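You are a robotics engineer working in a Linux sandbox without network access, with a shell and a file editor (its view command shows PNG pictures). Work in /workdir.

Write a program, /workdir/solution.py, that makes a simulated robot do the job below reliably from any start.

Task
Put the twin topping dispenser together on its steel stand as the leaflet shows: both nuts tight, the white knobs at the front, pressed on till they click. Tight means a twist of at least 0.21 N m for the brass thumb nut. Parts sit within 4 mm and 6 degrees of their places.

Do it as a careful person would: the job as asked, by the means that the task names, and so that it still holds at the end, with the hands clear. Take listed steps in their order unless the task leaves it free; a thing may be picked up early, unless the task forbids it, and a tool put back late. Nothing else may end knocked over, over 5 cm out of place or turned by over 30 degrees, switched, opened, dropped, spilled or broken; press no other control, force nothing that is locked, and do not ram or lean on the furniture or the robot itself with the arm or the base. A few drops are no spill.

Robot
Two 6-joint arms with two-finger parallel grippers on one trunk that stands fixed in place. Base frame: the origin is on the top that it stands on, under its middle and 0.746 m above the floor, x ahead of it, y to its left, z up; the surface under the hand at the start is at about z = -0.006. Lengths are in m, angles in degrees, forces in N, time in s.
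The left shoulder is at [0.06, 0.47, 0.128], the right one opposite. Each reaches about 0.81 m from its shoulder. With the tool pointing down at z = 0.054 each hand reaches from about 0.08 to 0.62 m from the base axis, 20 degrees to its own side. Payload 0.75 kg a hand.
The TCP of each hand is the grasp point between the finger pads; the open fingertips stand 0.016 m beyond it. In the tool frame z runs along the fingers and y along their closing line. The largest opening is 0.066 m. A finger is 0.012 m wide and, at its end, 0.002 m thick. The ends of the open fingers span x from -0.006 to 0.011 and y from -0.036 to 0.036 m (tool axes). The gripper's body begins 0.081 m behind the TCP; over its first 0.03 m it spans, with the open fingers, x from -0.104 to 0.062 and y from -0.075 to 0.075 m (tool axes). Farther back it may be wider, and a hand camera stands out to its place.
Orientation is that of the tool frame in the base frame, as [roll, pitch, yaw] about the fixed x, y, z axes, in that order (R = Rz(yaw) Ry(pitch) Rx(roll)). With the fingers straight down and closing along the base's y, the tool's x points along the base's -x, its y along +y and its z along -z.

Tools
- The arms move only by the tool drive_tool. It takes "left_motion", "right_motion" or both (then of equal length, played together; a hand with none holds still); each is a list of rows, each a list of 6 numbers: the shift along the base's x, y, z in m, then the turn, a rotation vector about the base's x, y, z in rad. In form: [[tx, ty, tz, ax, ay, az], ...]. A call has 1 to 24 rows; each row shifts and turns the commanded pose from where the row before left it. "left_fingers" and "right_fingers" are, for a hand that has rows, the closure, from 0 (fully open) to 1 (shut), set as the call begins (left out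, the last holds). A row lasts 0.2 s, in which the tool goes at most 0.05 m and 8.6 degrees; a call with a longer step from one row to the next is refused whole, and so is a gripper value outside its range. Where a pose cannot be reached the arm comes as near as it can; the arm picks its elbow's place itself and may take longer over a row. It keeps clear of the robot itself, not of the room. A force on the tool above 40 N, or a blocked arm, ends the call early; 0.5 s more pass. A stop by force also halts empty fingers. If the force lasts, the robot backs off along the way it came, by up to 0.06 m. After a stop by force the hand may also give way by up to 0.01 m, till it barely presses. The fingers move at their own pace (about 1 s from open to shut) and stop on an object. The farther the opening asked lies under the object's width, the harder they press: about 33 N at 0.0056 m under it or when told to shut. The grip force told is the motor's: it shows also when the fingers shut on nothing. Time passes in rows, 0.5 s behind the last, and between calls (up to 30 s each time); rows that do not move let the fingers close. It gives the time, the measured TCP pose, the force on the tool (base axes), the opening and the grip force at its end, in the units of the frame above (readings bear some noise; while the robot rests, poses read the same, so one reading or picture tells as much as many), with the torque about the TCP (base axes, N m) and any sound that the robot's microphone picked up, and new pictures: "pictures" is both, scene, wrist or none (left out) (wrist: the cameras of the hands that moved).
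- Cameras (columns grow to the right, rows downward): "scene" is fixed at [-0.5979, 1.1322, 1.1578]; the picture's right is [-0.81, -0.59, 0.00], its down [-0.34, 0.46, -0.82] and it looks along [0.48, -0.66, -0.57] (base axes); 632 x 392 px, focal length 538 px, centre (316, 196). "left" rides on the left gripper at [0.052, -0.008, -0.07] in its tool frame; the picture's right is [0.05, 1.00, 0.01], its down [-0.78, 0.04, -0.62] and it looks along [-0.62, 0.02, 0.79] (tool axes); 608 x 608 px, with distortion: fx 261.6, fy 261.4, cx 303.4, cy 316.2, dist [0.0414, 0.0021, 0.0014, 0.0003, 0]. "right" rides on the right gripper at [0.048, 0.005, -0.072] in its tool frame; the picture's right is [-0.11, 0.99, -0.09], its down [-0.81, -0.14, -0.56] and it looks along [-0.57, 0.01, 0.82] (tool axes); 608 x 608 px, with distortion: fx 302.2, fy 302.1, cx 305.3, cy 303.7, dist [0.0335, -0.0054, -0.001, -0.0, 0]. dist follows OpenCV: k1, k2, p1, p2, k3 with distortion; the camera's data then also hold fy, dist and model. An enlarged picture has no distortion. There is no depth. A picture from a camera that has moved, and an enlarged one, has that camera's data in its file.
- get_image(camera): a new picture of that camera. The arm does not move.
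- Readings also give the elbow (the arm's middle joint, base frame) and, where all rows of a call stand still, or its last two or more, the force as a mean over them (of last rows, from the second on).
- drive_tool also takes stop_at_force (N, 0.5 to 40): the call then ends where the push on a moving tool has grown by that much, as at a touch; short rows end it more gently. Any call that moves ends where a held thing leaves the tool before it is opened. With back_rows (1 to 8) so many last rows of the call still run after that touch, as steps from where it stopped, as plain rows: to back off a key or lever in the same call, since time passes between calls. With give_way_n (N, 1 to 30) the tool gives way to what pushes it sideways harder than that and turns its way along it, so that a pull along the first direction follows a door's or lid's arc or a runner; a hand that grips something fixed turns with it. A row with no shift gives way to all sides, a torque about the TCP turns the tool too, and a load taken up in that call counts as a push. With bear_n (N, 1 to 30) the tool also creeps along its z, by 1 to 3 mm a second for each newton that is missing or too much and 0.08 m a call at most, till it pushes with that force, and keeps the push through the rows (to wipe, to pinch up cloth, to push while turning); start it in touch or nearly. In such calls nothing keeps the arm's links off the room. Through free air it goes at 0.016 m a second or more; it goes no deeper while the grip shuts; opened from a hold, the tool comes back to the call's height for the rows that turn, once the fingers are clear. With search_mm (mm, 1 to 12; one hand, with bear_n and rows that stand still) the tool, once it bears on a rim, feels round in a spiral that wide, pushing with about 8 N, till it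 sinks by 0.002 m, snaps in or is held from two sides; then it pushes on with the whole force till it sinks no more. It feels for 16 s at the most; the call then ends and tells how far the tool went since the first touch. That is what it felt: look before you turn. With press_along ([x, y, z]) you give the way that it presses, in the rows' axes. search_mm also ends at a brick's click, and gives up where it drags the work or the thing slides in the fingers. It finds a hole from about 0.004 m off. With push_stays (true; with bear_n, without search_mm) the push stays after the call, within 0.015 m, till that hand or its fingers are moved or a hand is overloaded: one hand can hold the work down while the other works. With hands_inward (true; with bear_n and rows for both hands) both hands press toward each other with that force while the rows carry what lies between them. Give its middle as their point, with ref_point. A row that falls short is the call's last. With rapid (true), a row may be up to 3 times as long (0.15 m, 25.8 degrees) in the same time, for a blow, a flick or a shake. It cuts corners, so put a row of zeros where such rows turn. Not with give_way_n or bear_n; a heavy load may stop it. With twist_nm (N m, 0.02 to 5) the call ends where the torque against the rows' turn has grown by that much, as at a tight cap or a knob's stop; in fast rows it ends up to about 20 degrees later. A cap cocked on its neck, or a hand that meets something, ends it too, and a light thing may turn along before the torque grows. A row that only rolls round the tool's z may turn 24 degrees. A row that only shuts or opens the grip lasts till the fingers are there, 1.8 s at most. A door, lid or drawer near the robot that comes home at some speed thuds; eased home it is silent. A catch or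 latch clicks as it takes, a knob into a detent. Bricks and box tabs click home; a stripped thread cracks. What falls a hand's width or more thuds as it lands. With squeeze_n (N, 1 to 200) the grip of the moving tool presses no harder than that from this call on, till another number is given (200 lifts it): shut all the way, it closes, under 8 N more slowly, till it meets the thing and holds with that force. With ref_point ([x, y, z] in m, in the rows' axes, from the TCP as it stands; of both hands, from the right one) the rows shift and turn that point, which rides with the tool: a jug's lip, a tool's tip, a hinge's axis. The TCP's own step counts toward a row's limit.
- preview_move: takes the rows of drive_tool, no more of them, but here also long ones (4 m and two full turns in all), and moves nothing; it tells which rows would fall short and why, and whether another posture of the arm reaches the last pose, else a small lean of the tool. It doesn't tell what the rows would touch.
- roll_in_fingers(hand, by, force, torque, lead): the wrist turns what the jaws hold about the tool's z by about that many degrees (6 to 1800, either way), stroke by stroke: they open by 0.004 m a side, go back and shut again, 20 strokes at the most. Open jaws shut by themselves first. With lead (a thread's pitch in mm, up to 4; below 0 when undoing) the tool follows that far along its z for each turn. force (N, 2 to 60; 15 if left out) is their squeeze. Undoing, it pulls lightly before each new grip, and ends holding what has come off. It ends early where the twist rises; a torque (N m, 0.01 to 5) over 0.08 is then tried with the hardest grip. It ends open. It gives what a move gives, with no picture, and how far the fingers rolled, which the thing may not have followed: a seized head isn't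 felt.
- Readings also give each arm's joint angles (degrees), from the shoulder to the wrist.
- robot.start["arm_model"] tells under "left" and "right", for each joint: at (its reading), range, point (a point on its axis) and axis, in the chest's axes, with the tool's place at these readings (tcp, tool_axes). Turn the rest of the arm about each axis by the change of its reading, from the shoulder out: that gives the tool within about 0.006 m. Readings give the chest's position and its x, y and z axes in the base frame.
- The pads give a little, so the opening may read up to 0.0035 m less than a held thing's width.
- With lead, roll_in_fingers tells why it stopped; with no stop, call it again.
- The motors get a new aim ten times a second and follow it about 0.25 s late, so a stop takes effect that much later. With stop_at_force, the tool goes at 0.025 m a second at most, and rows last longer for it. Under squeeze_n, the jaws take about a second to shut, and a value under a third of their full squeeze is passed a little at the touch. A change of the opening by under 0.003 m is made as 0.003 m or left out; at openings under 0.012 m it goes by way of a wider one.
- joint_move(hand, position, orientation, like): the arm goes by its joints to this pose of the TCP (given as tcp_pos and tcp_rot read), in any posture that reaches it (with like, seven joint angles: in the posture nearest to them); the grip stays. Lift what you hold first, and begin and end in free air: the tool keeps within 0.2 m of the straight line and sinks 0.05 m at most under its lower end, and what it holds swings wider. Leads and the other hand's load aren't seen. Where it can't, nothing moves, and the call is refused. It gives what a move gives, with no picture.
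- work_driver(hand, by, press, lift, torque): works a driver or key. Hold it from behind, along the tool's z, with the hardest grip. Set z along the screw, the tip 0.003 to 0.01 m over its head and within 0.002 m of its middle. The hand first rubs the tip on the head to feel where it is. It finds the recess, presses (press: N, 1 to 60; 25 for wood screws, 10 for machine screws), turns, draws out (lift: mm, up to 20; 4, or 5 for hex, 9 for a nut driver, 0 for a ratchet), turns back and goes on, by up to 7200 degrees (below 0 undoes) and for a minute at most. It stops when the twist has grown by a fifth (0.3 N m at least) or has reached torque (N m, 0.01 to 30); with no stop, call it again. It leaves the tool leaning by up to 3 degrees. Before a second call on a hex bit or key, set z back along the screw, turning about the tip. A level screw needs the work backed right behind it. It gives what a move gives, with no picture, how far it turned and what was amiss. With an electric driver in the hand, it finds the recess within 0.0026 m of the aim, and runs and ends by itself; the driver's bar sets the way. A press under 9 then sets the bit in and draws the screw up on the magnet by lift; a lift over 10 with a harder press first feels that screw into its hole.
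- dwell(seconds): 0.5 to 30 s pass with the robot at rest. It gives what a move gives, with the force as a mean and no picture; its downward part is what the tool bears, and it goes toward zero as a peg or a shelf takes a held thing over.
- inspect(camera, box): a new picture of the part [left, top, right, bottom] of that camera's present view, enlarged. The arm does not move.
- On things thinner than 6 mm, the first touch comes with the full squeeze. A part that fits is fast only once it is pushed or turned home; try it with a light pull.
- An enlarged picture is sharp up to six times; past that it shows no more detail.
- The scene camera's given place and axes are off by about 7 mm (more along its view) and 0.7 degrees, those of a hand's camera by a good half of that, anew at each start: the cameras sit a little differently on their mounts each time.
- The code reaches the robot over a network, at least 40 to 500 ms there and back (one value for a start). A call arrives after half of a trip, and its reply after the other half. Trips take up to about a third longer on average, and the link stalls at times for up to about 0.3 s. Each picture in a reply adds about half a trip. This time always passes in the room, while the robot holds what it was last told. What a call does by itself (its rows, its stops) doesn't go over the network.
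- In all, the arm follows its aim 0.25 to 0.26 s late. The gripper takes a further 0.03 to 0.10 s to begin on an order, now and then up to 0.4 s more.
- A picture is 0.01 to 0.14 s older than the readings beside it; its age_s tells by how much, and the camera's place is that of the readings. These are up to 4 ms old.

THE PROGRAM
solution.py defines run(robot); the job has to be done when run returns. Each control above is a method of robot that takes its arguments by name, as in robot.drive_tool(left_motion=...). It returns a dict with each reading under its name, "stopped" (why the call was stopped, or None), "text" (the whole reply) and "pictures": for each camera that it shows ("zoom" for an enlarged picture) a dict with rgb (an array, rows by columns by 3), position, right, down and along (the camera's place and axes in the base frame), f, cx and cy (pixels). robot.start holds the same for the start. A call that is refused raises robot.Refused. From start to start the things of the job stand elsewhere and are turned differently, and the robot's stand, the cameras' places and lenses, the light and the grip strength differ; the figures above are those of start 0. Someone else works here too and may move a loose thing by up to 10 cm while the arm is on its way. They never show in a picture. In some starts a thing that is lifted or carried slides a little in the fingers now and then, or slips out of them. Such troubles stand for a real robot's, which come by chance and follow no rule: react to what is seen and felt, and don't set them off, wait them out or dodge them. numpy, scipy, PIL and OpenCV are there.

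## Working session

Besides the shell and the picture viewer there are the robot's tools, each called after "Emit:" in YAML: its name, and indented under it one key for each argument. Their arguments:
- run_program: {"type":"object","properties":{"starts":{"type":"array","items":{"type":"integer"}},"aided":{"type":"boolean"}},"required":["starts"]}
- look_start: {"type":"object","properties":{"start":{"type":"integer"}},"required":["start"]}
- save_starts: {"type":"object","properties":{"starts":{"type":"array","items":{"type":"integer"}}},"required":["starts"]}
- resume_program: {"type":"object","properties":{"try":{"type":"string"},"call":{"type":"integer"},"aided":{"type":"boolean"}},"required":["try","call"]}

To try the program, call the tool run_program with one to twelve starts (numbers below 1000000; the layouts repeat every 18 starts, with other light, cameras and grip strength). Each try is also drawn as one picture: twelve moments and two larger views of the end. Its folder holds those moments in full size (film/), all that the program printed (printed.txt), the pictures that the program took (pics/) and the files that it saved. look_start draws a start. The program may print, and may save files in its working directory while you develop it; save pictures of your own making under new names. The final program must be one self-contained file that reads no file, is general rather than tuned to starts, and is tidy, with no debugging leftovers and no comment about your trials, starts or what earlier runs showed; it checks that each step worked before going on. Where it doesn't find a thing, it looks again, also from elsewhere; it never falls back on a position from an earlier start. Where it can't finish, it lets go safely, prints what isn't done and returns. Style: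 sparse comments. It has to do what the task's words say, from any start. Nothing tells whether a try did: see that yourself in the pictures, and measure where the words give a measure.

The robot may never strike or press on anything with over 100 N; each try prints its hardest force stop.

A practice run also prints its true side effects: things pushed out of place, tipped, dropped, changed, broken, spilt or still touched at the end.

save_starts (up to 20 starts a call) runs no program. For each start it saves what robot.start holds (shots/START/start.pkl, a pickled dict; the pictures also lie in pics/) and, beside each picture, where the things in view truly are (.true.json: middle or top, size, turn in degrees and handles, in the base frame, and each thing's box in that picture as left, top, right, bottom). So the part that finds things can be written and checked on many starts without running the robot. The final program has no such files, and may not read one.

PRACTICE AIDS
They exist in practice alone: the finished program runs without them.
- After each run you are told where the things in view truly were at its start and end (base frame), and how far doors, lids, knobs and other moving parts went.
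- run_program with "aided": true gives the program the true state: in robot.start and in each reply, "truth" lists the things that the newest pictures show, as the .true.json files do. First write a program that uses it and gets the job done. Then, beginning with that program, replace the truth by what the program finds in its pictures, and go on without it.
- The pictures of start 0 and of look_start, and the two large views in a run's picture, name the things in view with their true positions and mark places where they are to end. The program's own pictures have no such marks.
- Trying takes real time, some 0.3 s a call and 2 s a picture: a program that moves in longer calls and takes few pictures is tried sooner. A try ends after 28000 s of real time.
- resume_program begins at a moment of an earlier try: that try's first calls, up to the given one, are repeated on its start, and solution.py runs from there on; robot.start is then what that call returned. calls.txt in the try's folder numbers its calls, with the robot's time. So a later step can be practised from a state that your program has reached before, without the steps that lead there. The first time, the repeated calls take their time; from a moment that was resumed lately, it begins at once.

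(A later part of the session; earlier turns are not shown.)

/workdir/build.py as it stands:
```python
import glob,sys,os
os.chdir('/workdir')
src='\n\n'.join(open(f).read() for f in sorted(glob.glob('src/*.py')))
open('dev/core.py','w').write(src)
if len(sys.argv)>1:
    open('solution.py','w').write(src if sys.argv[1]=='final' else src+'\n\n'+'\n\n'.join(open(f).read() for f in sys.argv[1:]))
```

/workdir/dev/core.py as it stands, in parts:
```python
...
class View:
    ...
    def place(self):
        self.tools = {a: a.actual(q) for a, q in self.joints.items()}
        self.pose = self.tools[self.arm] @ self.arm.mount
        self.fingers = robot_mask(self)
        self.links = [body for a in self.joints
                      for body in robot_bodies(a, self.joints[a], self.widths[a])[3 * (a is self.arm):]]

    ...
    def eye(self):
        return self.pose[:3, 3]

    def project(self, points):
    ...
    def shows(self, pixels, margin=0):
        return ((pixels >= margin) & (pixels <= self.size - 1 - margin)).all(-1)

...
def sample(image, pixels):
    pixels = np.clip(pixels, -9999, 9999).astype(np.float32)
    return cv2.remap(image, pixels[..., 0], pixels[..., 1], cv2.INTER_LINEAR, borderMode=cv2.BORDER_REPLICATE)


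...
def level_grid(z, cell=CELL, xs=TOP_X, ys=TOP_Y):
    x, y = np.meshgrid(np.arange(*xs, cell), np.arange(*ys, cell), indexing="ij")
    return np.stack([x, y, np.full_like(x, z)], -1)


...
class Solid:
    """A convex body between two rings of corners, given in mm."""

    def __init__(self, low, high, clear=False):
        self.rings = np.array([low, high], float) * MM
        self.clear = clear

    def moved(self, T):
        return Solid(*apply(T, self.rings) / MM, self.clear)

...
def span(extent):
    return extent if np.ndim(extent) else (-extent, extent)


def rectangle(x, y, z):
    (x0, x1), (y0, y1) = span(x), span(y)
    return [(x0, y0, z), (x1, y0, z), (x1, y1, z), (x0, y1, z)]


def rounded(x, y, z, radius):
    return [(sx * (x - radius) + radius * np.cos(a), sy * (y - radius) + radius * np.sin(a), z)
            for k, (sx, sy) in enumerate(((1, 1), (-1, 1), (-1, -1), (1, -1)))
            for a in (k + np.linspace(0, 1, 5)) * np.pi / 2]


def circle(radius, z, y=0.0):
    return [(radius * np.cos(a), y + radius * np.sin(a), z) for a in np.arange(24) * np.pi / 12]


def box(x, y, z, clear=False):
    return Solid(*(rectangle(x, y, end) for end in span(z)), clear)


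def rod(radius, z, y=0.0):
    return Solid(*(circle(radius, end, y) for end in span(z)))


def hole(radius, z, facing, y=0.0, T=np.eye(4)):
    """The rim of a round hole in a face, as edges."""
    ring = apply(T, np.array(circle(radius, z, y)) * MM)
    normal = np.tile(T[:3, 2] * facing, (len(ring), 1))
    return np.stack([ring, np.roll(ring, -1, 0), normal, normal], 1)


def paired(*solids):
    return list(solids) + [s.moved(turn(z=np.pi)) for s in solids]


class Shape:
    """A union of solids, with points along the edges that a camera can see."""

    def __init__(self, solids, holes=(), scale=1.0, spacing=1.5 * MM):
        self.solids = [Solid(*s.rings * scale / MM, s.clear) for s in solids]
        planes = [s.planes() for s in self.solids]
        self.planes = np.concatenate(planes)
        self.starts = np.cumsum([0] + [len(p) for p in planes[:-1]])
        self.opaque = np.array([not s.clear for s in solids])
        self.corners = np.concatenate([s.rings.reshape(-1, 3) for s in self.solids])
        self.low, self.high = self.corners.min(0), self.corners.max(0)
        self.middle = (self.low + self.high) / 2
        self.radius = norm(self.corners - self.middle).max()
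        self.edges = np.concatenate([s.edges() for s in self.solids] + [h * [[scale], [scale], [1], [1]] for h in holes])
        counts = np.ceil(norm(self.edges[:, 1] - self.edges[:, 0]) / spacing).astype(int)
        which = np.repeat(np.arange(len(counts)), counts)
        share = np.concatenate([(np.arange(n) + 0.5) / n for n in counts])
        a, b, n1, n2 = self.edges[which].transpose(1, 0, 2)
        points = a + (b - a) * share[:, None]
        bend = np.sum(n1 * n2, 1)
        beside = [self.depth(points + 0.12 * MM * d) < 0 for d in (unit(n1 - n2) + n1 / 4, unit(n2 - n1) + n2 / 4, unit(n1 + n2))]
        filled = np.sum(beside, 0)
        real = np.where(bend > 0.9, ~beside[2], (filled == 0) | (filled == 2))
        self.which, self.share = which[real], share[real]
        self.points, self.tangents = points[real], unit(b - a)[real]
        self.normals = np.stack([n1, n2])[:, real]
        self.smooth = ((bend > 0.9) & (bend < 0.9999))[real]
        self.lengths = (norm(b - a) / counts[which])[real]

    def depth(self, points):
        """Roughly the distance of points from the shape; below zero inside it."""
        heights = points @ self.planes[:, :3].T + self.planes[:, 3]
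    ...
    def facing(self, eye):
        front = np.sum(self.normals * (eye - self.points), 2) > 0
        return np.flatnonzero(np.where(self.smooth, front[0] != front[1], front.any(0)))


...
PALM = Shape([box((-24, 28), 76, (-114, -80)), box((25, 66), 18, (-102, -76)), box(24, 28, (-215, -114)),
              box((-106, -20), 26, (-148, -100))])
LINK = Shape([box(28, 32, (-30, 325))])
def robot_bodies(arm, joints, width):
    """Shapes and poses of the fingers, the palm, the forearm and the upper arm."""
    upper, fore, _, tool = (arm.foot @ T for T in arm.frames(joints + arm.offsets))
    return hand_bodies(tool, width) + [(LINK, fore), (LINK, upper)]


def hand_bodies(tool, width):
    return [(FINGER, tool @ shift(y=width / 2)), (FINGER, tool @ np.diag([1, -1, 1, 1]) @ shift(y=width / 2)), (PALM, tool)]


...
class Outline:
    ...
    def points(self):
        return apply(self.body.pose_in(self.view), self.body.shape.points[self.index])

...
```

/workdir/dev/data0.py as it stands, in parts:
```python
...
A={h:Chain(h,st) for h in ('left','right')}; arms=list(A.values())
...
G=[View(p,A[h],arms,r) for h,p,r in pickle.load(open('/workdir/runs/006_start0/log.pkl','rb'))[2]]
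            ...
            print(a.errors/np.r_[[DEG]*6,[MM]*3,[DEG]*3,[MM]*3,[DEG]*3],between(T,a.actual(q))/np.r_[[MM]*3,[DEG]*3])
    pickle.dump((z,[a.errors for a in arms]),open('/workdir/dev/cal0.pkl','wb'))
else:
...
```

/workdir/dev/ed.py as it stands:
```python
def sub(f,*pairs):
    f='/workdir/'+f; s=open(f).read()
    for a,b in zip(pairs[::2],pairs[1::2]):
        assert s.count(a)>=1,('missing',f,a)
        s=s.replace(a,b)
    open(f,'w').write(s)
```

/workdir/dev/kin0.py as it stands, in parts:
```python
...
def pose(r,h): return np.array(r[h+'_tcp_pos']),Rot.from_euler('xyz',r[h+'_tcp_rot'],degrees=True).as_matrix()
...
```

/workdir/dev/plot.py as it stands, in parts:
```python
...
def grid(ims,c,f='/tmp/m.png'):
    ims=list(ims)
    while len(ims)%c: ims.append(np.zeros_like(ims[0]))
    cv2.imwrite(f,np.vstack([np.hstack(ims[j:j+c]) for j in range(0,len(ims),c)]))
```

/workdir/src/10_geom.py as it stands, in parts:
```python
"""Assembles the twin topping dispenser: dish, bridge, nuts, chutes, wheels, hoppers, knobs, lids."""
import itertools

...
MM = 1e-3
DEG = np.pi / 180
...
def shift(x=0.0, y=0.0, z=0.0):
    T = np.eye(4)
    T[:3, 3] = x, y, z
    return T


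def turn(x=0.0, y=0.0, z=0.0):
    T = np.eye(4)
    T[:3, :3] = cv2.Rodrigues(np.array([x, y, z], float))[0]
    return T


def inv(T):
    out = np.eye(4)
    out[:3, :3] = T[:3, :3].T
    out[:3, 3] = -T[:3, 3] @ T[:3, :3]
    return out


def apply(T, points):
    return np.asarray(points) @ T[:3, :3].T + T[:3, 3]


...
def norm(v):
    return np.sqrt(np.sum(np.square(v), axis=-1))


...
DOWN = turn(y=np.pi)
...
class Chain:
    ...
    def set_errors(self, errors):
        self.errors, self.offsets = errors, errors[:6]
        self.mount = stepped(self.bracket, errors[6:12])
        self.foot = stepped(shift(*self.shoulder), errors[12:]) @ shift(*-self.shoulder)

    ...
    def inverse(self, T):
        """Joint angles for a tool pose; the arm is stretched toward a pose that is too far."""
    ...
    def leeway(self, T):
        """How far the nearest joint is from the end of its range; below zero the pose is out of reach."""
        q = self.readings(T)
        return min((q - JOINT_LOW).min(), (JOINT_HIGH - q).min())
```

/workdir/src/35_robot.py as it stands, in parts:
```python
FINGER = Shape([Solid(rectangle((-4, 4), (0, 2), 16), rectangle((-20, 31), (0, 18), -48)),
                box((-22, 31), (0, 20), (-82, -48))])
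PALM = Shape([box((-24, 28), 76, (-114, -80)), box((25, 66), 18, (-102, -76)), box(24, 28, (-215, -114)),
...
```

View /tmp/m.png

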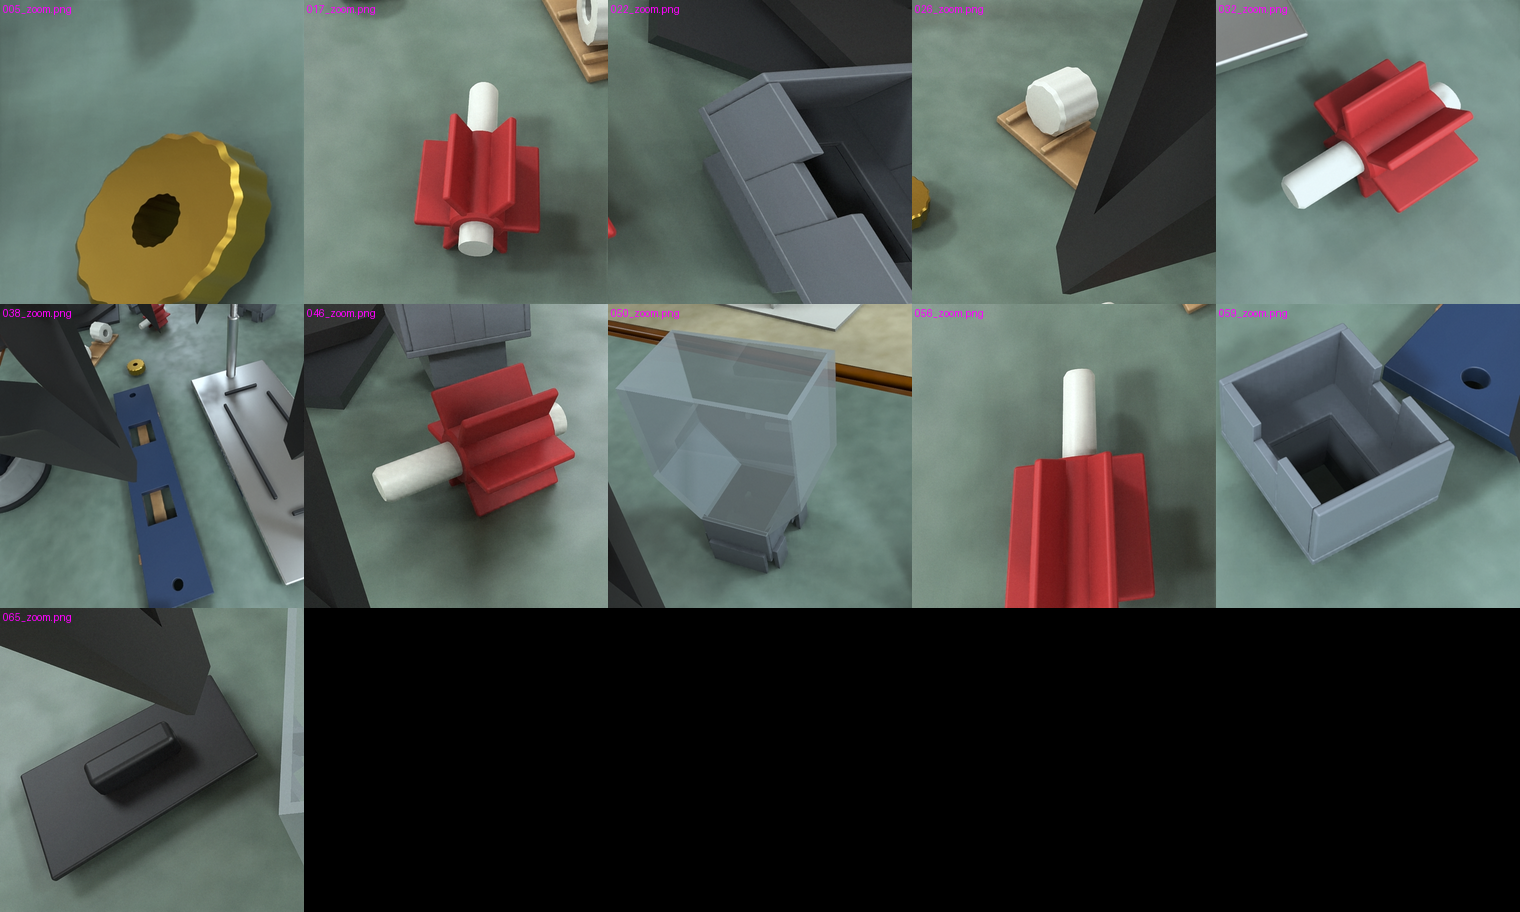

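```bash
cd /workdir/dev && cat > /tmp/a.py <<'E'
import sys; sys.path.insert(0,'/workdir/dev')
from data0 import *; from plot import grid
print([(i,v.arm.side,int(v.focal[0]),[round(w,3) for w in v.widths.values()]) for i,v in enumerate(G)])
ims=[]
for v in G:
    im=(255*(v.rgb[...,::-1]/255.)**.5).astype(np.uint8).copy()
    a=A['left'] if v.arm.side=='left' or G.index(v)<len(G)-10 else A['right']
    for sh,T in hand_bodies(v.tools[a],v.widths[a]):
        P=apply(T,sh.points); P=P[(P-v.eye)@v.pose[:3,2]>.01]
        for p in v.project(P): cv2.circle(im,tuple(p.astype(int)),1,(0,0,255),-1)
    ims.append(cv2.resize(im,(380,380),interpolation=cv2.INTER_AREA))
grid(ims,5)
E
python3 /tmp/a.py
```

```text
[(0, 'right', 302, [0.066, 0.066]), (1, 'right', 597, [0.066, 0.066]), (2, 'right', 302, [0.066, 0.066]), (3, 'right', 597, [0.066, 0.066]), (4, 'right', 302, [0.066, 0.066]), (5, 'right', 597, [0.066, 0.066]), (6, 'right', 302, [0.066, 0.066]), (7, 'right', 597, [0.066, 0.066]), (8, 'right', 597, [0.033, 0.066]), (9, 'right', 597, [0.0, 0.066]), (10, 'left', 261, [0.066, 0.066]), (11, 'right', 302, [0.066, 0.066]), (12, 'left', 261, [0.05, 0.05]), (13, 'right', 302, [0.05, 0.05]), (14, 'left', 261, [0.033, 0.033]), (15, 'right', 302, [0.033, 0.033]), (16, 'left', 261, [0.017, 0.017]), (17, 'right', 302, [0.017, 0.017]), (18, 'left', 261, [0.0, 0.0]), (19, 'right', 302, [0.0, 0.0])]
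```

View /tmp/m.png

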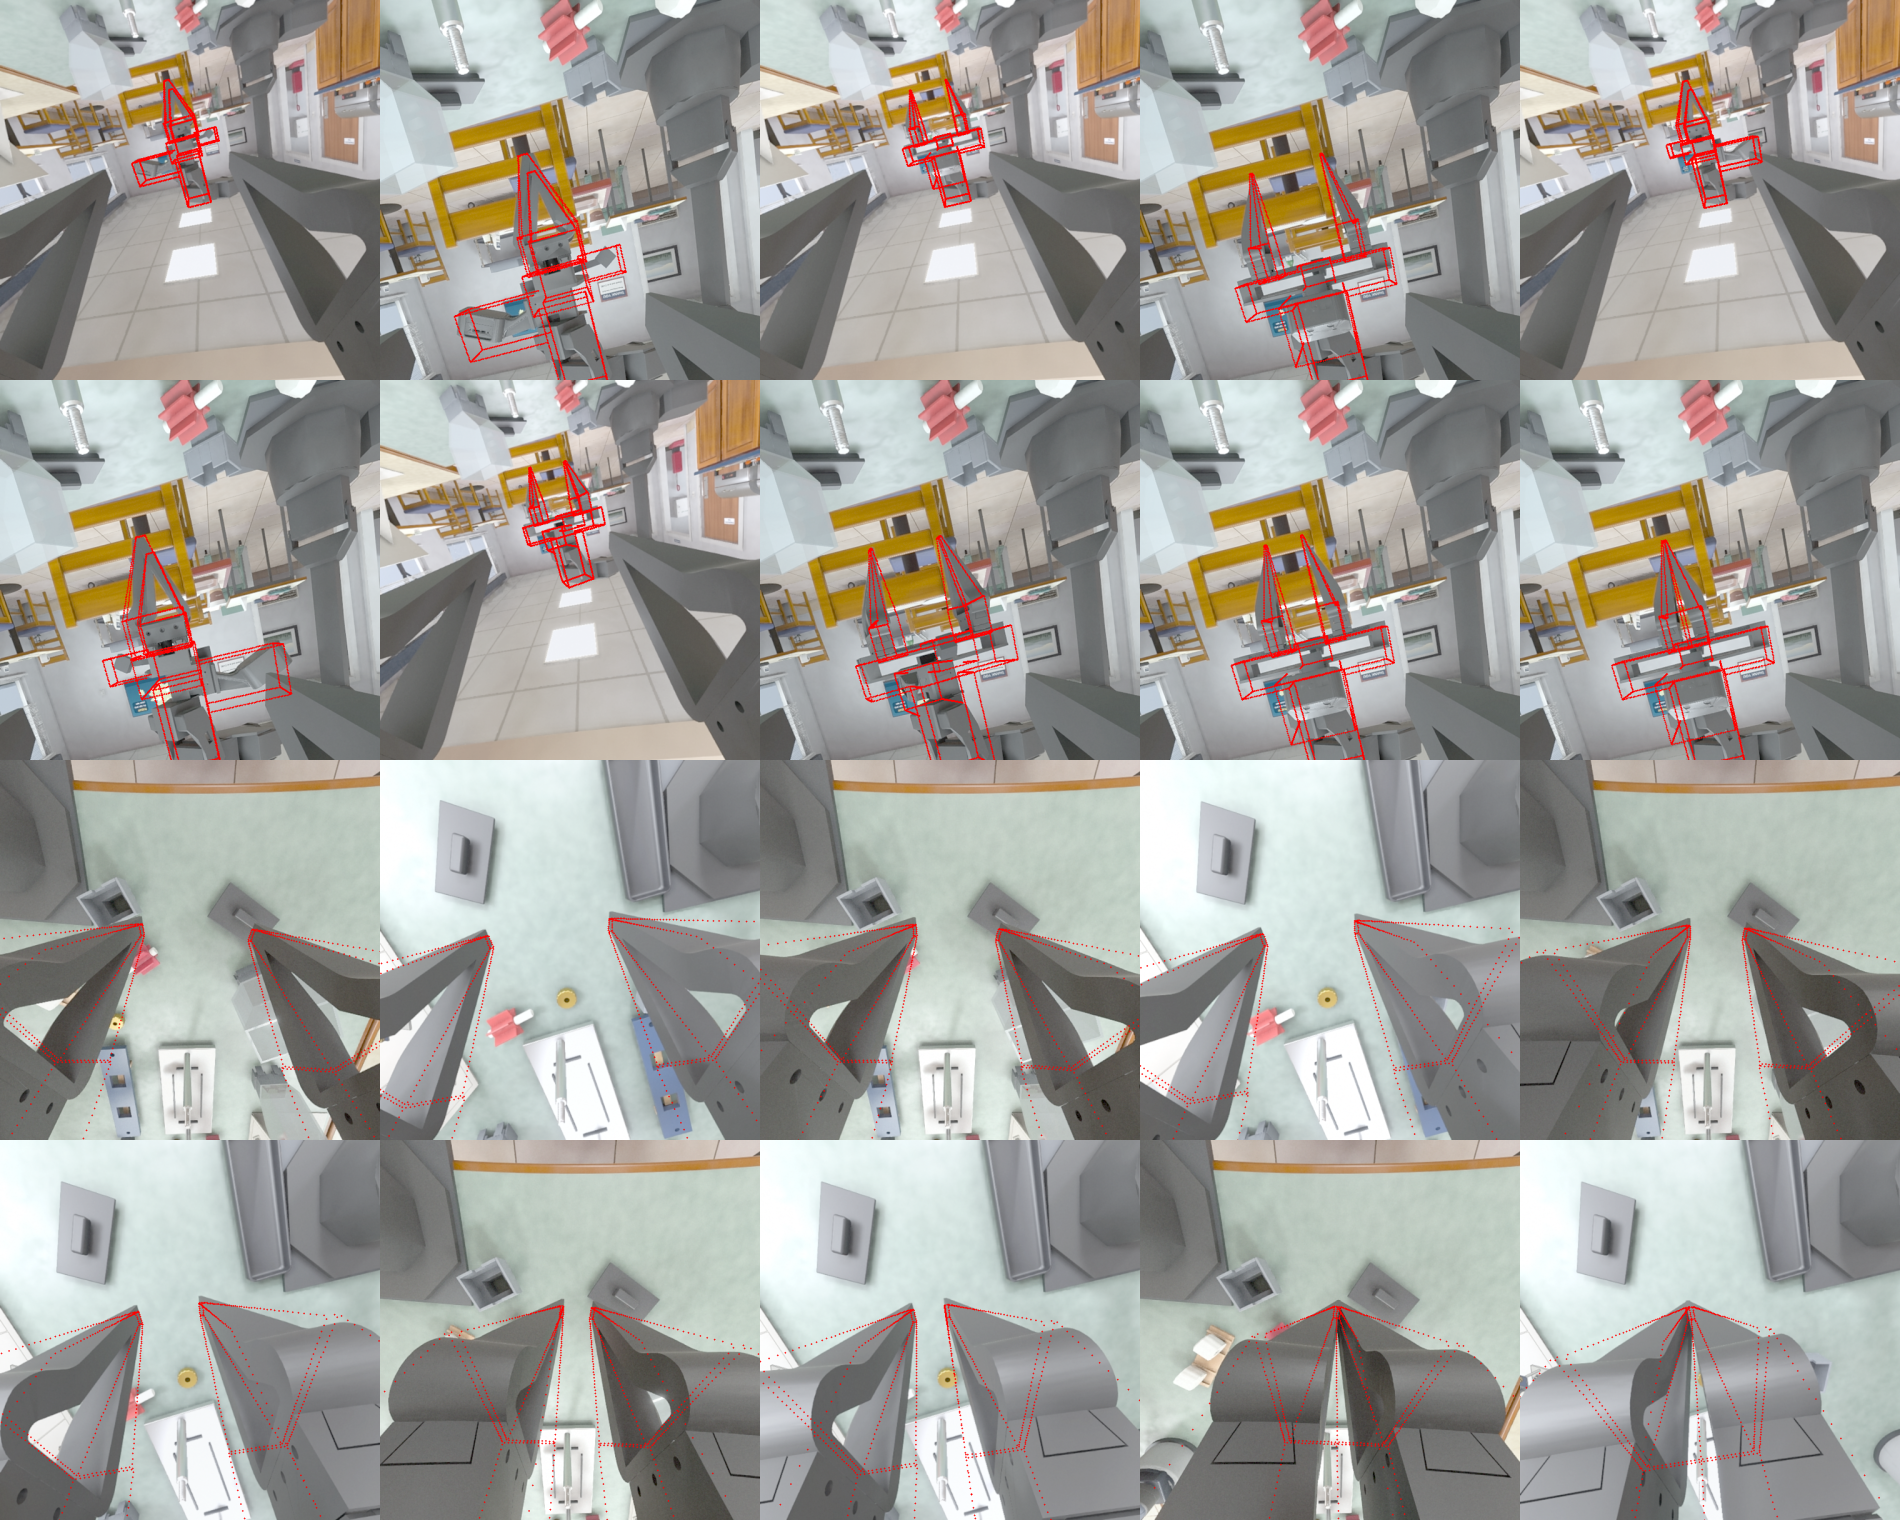

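```bash
cd /workdir && python3 - <<'E'
import sys; sys.path.insert(0,'dev')
from ed import sub
sub('src/35_robot.py','''FINGER = Shape([Solid(rectangle((-4, 4), (0, 2), 16), rectangle((-20, 31), (0, 18), -48)),
                box((-22, 31), (0, 20), (-82, -48))])''','''FINGER = Shape([Solid(rectangle((-2.5, 6.3), (0, 2), 16), rectangle((-15, 26), (1, 19), -39)),
                Solid(rectangle((-15, 28), (1, 21), -39), rectangle((-18, 31), (1.5, 23), -48)),
                box((-18, 30), (1.5, 24), (-82, -48))])''')
E
python3 build.py; cat > /tmp/a.py <<'E'
import sys; sys.path.insert(0,'/workdir/dev')
from data0 import *; from plot import grid
ims=[]
for i in (10,11,15,18,1,8):
    v=G[i]
    im=(255*(v.rgb[...,::-1]/255.)**.6).astype(np.uint8).copy()
    a=A['left'] if v.arm.side=='left' or i<10 else A['right']
    for sh,T in hand_bodies(v.tools[a],v.widths[a]):
        P=apply(T,sh.points[sh.facing(apply(inv(T),v.eye))]); P=P[(P-v.eye)@v.pose[:3,2]>.01]
        for p in v.project(P).astype(int):
            if v.shows(p): im[p[1],p[0]]=(0,0,255)
    cv2.drawContours(im,cv2.findContours(v.fingers,0,1)[0],-1,(0,255,0))
    if i<10: im=cv2.resize(im[200:560,110:470],(608,608))
    ims.append(cv2.resize(im,(500,500),interpolation=cv2.INTER_AREA))
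grid(ims,3)
E
python3 /tmp/a.py
```

```text
(no output)
```

View /tmp/m.png

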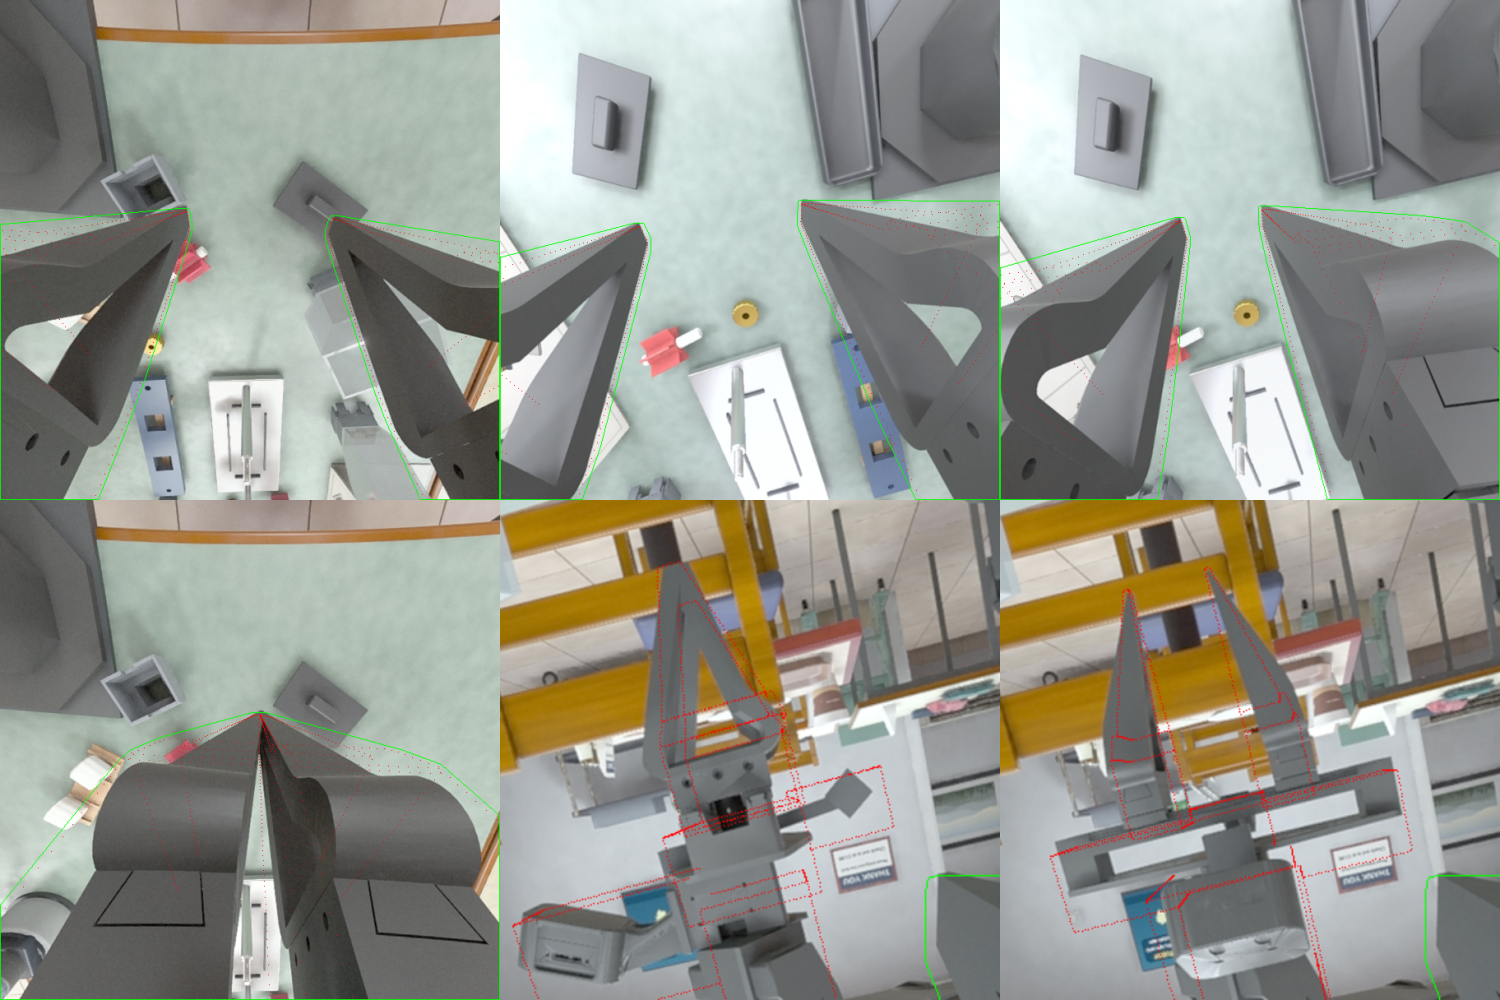

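```bash
cd /workdir && cat > src/32_parts.py <<'E'
# ---------------------------------------------------------------- the dispenser's parts, in mm
# In a part's frame x runs from front to back, y along the bridge and z up.

ALONG_X = turn(y=np.pi / 2)
POST_Y, POST_TOP, STUD_TOP, WINDOW_Y = 125, 102, 124, 50


def wall(*rings):
    """A closed wall from its outer bottom, outer top, inner top and inner bottom ring."""
    rings = np.array(rings, float)
    return [Solid(rings[:, i - 1], rings[:, i]) for i in range(rings.shape[1])]


def stand_solids():
    ribs = paired(box((29.7, 33.7), 70, (10, 14)), box(24, (86.6, 90.6), (10, 14)))
    posts = paired(rod(7, (10, POST_TOP), POST_Y), rod(4, (POST_TOP, STUD_TOP), POST_Y))
    return [box(60, 140, (0, 10))] + ribs + posts, []


def dish_solids():
    floor = Solid(rounded(24.6, 81.6, 0, 5.5), rounded(24.6, 81.6, 2, 5.5))
    return [floor] + wall(rounded(26.6, 83.6, 0, 7.5), rounded(28, 85, 20, 7.5),
                          rounded(26, 83, 20, 5.5), rounded(24.6, 81.6, 0, 5.5)), []


def bridge_solids():
    holes = [hole(4.7, z, facing, y) for y in (-POST_Y, POST_Y) for z, facing in ((0, -1), (8, 1))]
    return [box(15.5, 31.5, (0, 8))] + paired(box((15.5, 28), 140, (0, 8)), box(15.5, (68.5, 140), (0, 8))), holes


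def nut_solids():
    solids = [rod(15, (1, 15)), Solid(circle(15, 15), circle(14, 16)), Solid(circle(15, 1), circle(14, 0))]
    return solids, [hole(4.3, 16, 1), hole(4.3, 0, -1)]


def notched_tube(z, beside_notch):
    return paired(box(23, (25, 28), z), box((20, 23), (6.8, 25), z), box((20, 23), (-25, -6.8), z),
                  box((20, 23), 6.8, beside_notch))


def chute_solids():
    floor = paired(box(20, (15, 25), (24, 27)), box((12, 20), 15, (24, 27)))
    spout = paired(box(15, (15, 18), (0, 24)), box((12, 15), 15, (0, 24)))
    return notched_tube((24, 54), (24, 46.5)) + floor + spout, []


def wheel_solids():
    paddles = [box(1, 22.5, 18).moved(turn(z=k * np.pi / 3)) for k in range(3)]
    shaft = [rod(6, (-44.5, 26)), Solid(circle(4.6, -46), circle(6, -44.5)), rod(9.9, 18)]
    return [s.moved(ALONG_X) for s in shaft + paddles], []


def hopper_solids():
    tabs = paired(box(20, (28.5, 31.5), (0, 18)), box((23.5, 26.5), (11, 25), (0, 18)),
                  box((23.5, 26.5), (-25, -11), (0, 18)))
    funnel = wall(rectangle(23, 28, 36), rectangle(48, 28, 66), rectangle(45, 25, 66), rectangle(20, 25, 36))
    top = paired(box(48, (25, 28), (66, 125)), box((45, 48), 25, (66, 125)))
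    return notched_tube((10, 36), (15.5, 36)) + tabs + funnel + top, []


def knob_solids():
    solids = [rod(17.2, (-11, 13)), Solid(circle(15.2, -13), circle(17.2, -11))]
    return [s.moved(ALONG_X) for s in solids], [hole(7.75, 13, 1, T=ALONG_X)]


def lid_solids():
    return [box(43.7, 23.7, (0, 8)), box(49, 29, (8, 12)), box(18.5, 6, (12, 28))], []


SOLIDS = {"stand": stand_solids, "dish": dish_solids, "bridge": bridge_solids, "nut": nut_solids, "chute": chute_solids,
          "wheel": wheel_solids, "hopper": hopper_solids, "knob": knob_solids, "lid": lid_solids}


@functools.lru_cache(maxsize=64)
def shape_of(kind, scale):
    return Shape(*SOLIDS[kind](), scale)
E
python3 - <<'E'
import sys; sys.path.insert(0,'dev')
from ed import sub
sub('src/10_geom.py','import itertools','import functools\nimport itertools')
sub('src/30_shapes.py',', clear=False','','        self.clear = clear\n','',', self.clear)',')',' for end in span(z)), clear)',' for end in span(z)))',', s.clear)',')','        self.opaque = np.array([not s.clear for s in solids])\n','',
'spacing=1.5 * MM','spacing=MM',
'''        self.lengths = (norm(b - a) / counts[which])[real]
''','''        self.lengths = (norm(b - a) / counts[which])[real]
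        pool = np.r_[self.corners[ConvexHull(self.corners).vertices], self.points]
        self.sparse = pool[np.unique(np.round(pool / (self.radius / 14 + MM)), axis=0, return_index=True)[1]]
''')
sub('src/35_robot.py','box((-106, -20), 26, (-148, -100))','box((-106, -20), 36, (-148, -100))')
E
python3 build.py; cat > /tmp/a.py <<'E'
import sys; sys.path.insert(0,'/workdir/dev')
from core import *; import json,glob,pickle
np.set_printoptions(suppress=True,linewidth=200,precision=2)
for k in SOLIDS: s=shape_of(k,1.); print(k,len(s.points),len(s.sparse),len(s.planes),end='; ')
print()
for i in range(18):
    st=pickle.load(open(f'/workdir/shots/{i}/start.pkl','rb')); L=None
    for f in glob.glob(f'/workdir/shots/{i}/pics/*true.json'):
        for t in json.load(open(f))['things']:
            if 'leaf' in t['name']: L=(t['centre'],t['size'],t['yaw'])
    print(i,L,[np.array(st[h+'_tcp_pos']) for h in('left','right')])
E
python3 /tmp/a.py
```

```text
stand 9184 254 134; dish 1764 176 142; bridge 2188 156 30; nut 912 328 78; chute 1791 320 96; wheel 2596 464 96; hopper 3650 354 132; knob 1056 388 52; lid 1476 232 18; 
0 None [array([0.39, 0.47, 0.2 ]), array([ 0.27, -0.39,  0.33])]
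1 None [array([0.27, 0.11, 0.28]), array([ 0.33, -0.13,  0.21])]
2 ([0.615, -0.273, 0.115], [0.388, 0.178, 0.245], -81.0) [array([0.39, 0.47, 0.2 ]), array([ 0.29, -0.35,  0.32])]
3 None [array([0.35, 0.07, 0.24]), array([ 0.37, -0.29,  0.24])]
4 None [array([0.35, 0.07, 0.21]), array([ 0.31, -0.28,  0.29])]
5 None [array([0.29, 0.02, 0.21]), array([ 0.4 , -0.43,  0.26])]
6 None [array([0.35, 0.05, 0.21]), array([ 0.29, -0.2 ,  0.28])]
7 ([0.59, -0.427, 0.13], [0.429, 0.197, 0.271], -92.0) [array([0.4 , 0.47, 0.2 ]), array([ 0.34, -0.47,  0.31])]
8 None [array([0.4 , 0.47, 0.2 ]), array([ 0.3 , -0.35,  0.34])]
9 ([0.548, -0.4, 0.122], [0.409, 0.188, 0.259], -96.0) [array([0.4 , 0.47, 0.27]), array([ 0.35, -0.43,  0.28])]
10 ([0.652, -0.341, 0.124], [0.401, 0.184, 0.253], -91.0) [array([0.4 , 0.47, 0.27]), array([ 0.4 , -0.4 ,  0.28])]
11 None [array([0.35, 0.07, 0.21]), array([ 0.34, -0.23,  0.26])]
12 None [array([0.35, 0.03, 0.21]), array([ 0.34, -0.24,  0.24])]
13 None [array([ 0.29, -0.  ,  0.21]), array([ 0.32, -0.37,  0.26])]
14 None [array([0.29, 0.  , 0.21]), array([ 0.4 , -0.37,  0.27])]
15 ([0.666, -0.342, 0.119], [0.4, 0.183, 0.252], -91.0) [array([0.4 , 0.59, 0.2 ]), array([ 0.3 , -0.29,  0.31])]
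16 None [array([0.33, 0.12, 0.21]), array([ 0.36, -0.22,  0.21])]
17 None [array([0.33, 0.11, 0.21]), array([ 0.3 , -0.18,  0.25])]
```

```bash
cd /workdir && cat > dev/pick_survey.py <<'E'
from data0 import *; from plot import grid
for a in arms: a.set_errors(np.zeros(18))
def hand_pose(x,y,z,yaw,pitch=0,roll=0): return shift(x,y,z)@turn(z=yaw*DEG)@turn(y=-pitch*DEG)@turn(x=roll*DEG)@DOWN
a=A['right']; v=G[11]; v.place(); g=level_grid(0.02,.02,(0,.72),(-.6,.601)); rng=np.random.default_rng(1)
need=(norm(np.abs(g[...,:2])-[.06,.47])>.12)&(norm(g[...,:2])>.08)&((g[...,0]<.6)|(abs(g[...,1])<.3))
C=[]
while len(C)<2500:
    p=(rng.integers(12,41)/100,rng.integers(12,53)/100,rng.choice([.2,.22,.25,.28]),rng.integers(-6,15)*10,rng.integers(-5,6)*5,rng.integers(-4,5)*5)
    T=hand_pose(p[0],-p[1],*p[2:])
    if a.leeway(T)<12*DEG: continue
    q=a.inverse(T); B=robot_bodies(a,q,.066); P=np.concatenate([apply(t,s.corners) for s,t in B[:4]])
    if P[:,1].max()>-.035 or P[:,2].min()<.17 or ((P[:,0]<.1)&(P[:,1]>-.12)).any() or P[:,0].max()>.5 or abs(q[5])>1.7 or q[1]<-.6 or norm(T[:2,3]-a.shoulder[:2])<.17: continue
    v.pose=T@a.mount; px=v.project(g); d=norm(g-v.eye); el=(v.eye[2]-.02)/d
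    ok=v.shows(px,25)&(sample(cv2.dilate(v.fingers,np.ones((31,31))),px)==0)
    C.append((p,q,ok*np.clip((el-.5)/.25,0,1)*np.clip(.35/d,0,1)))
Q=np.array([c[2]+c[2][:,::-1] for c in C])[:,need]; J=np.array([c[1] for c in C])
S=list(rng.integers(0,len(C),9))
for it in range(54):
    S.pop(0); cov=Q[S].sum(0)+Q; div=np.minimum(norm(J[:,None,3:]-J[S][None,:,3:]).min(1),.6)
    S.append(int((-np.exp(-cov/1.5).mean(1)+.012*div).argmax()))
S.sort(key=lambda i:J[i,0])
for i in S: print(tuple(float(x) for x in C[i][0]),J[i]/DEG)
c=sum(C[i][2]+C[i][2][:,::-1] for i in S); print(np.where(need,c,-1)[::3,:31:2].round().astype(int))
E
cd dev; python3 pick_survey.py
```

```text
(0.31, 0.48, 0.22, -10.0, -25.0, 10.0) [-10.18  -5.05 101.53  10.46 108.27   3.15]
(0.32, 0.46, 0.28, 40.0, -10.0, 0.0) [  6.45 -12.83  94.6   -5.74 106.51 -34.78]
(0.32, 0.41, 0.28, 90.0, -25.0, -10.0) [ 32.45 -17.22 102.23 -26.73  98.86 -63.05]
(0.39, 0.14, 0.28, -50.0, -20.0, 15.0) [36.52 11.56 68.6  20.28 85.43 90.13]
(0.33, 0.29, 0.28, 50.0, -15.0, -20.0) [ 46.39   0.6   82.91 -22.13 108.81 -11.2 ]
(0.4, 0.18, 0.28, 140.0, -20.0, -15.0) [ 48.83   6.29  75.74 -19.15  82.12 -93.84]
(0.19, 0.2, 0.28, 20.0, -20.0, 10.0) [ 51.81  -4.97  88.7   19.89 107.14  37.67]
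(0.23, 0.38, 0.28, 130.0, -25.0, -5.0) [ 54.42 -34.21 114.47 -25.85  99.96 -81.18]
(0.17, 0.21, 0.28, -10.0, -15.0, 5.0) [ 56.04 -14.1   96.68  15.91  98.57  68.93]
[[ 0 -1 -1 -1 -1 -1  0  1  2  3  3  2  2 -1 -1 -1]
 [ 1 -1 -1 -1 -1 -1 -1  4  3  3  3  3  3  3 -1 -1]
 [ 2 -1 -1 -1 -1 -1  4  4  4  4  3  3  4  4  5  5]
 [ 3  3  3  4  2  4  4  5  6  6  4  3  4  5  4  5]
 [ 3  4  4  4  3  5  4  4  4  6  6  6  6  5  4  4]
 [ 3  3  4  5  5  5  6  5  5  4  4  5  5  4  5  4]
 [ 2  4  5  5  5  7  6  5  4  3  3  6  5  5  5  6]
 [ 3  4  4  5  5  7  6  6  6  6  5  5  6  5  5  6]
 [ 3  2  3  4  5  5  4  6  7  7  6  6  6  5  5  4]
 [ 2  2  3  3  5  3  3  3  4  4  5  5  5  4  4  4]
 [-1 -1 -1 -1 -1 -1 -1 -1  3  4  4  4  3  3  4  3]
 [-1 -1 -1 -1 -1 -1 -1 -1  2  2  2  2  2  2  2  2]]
```

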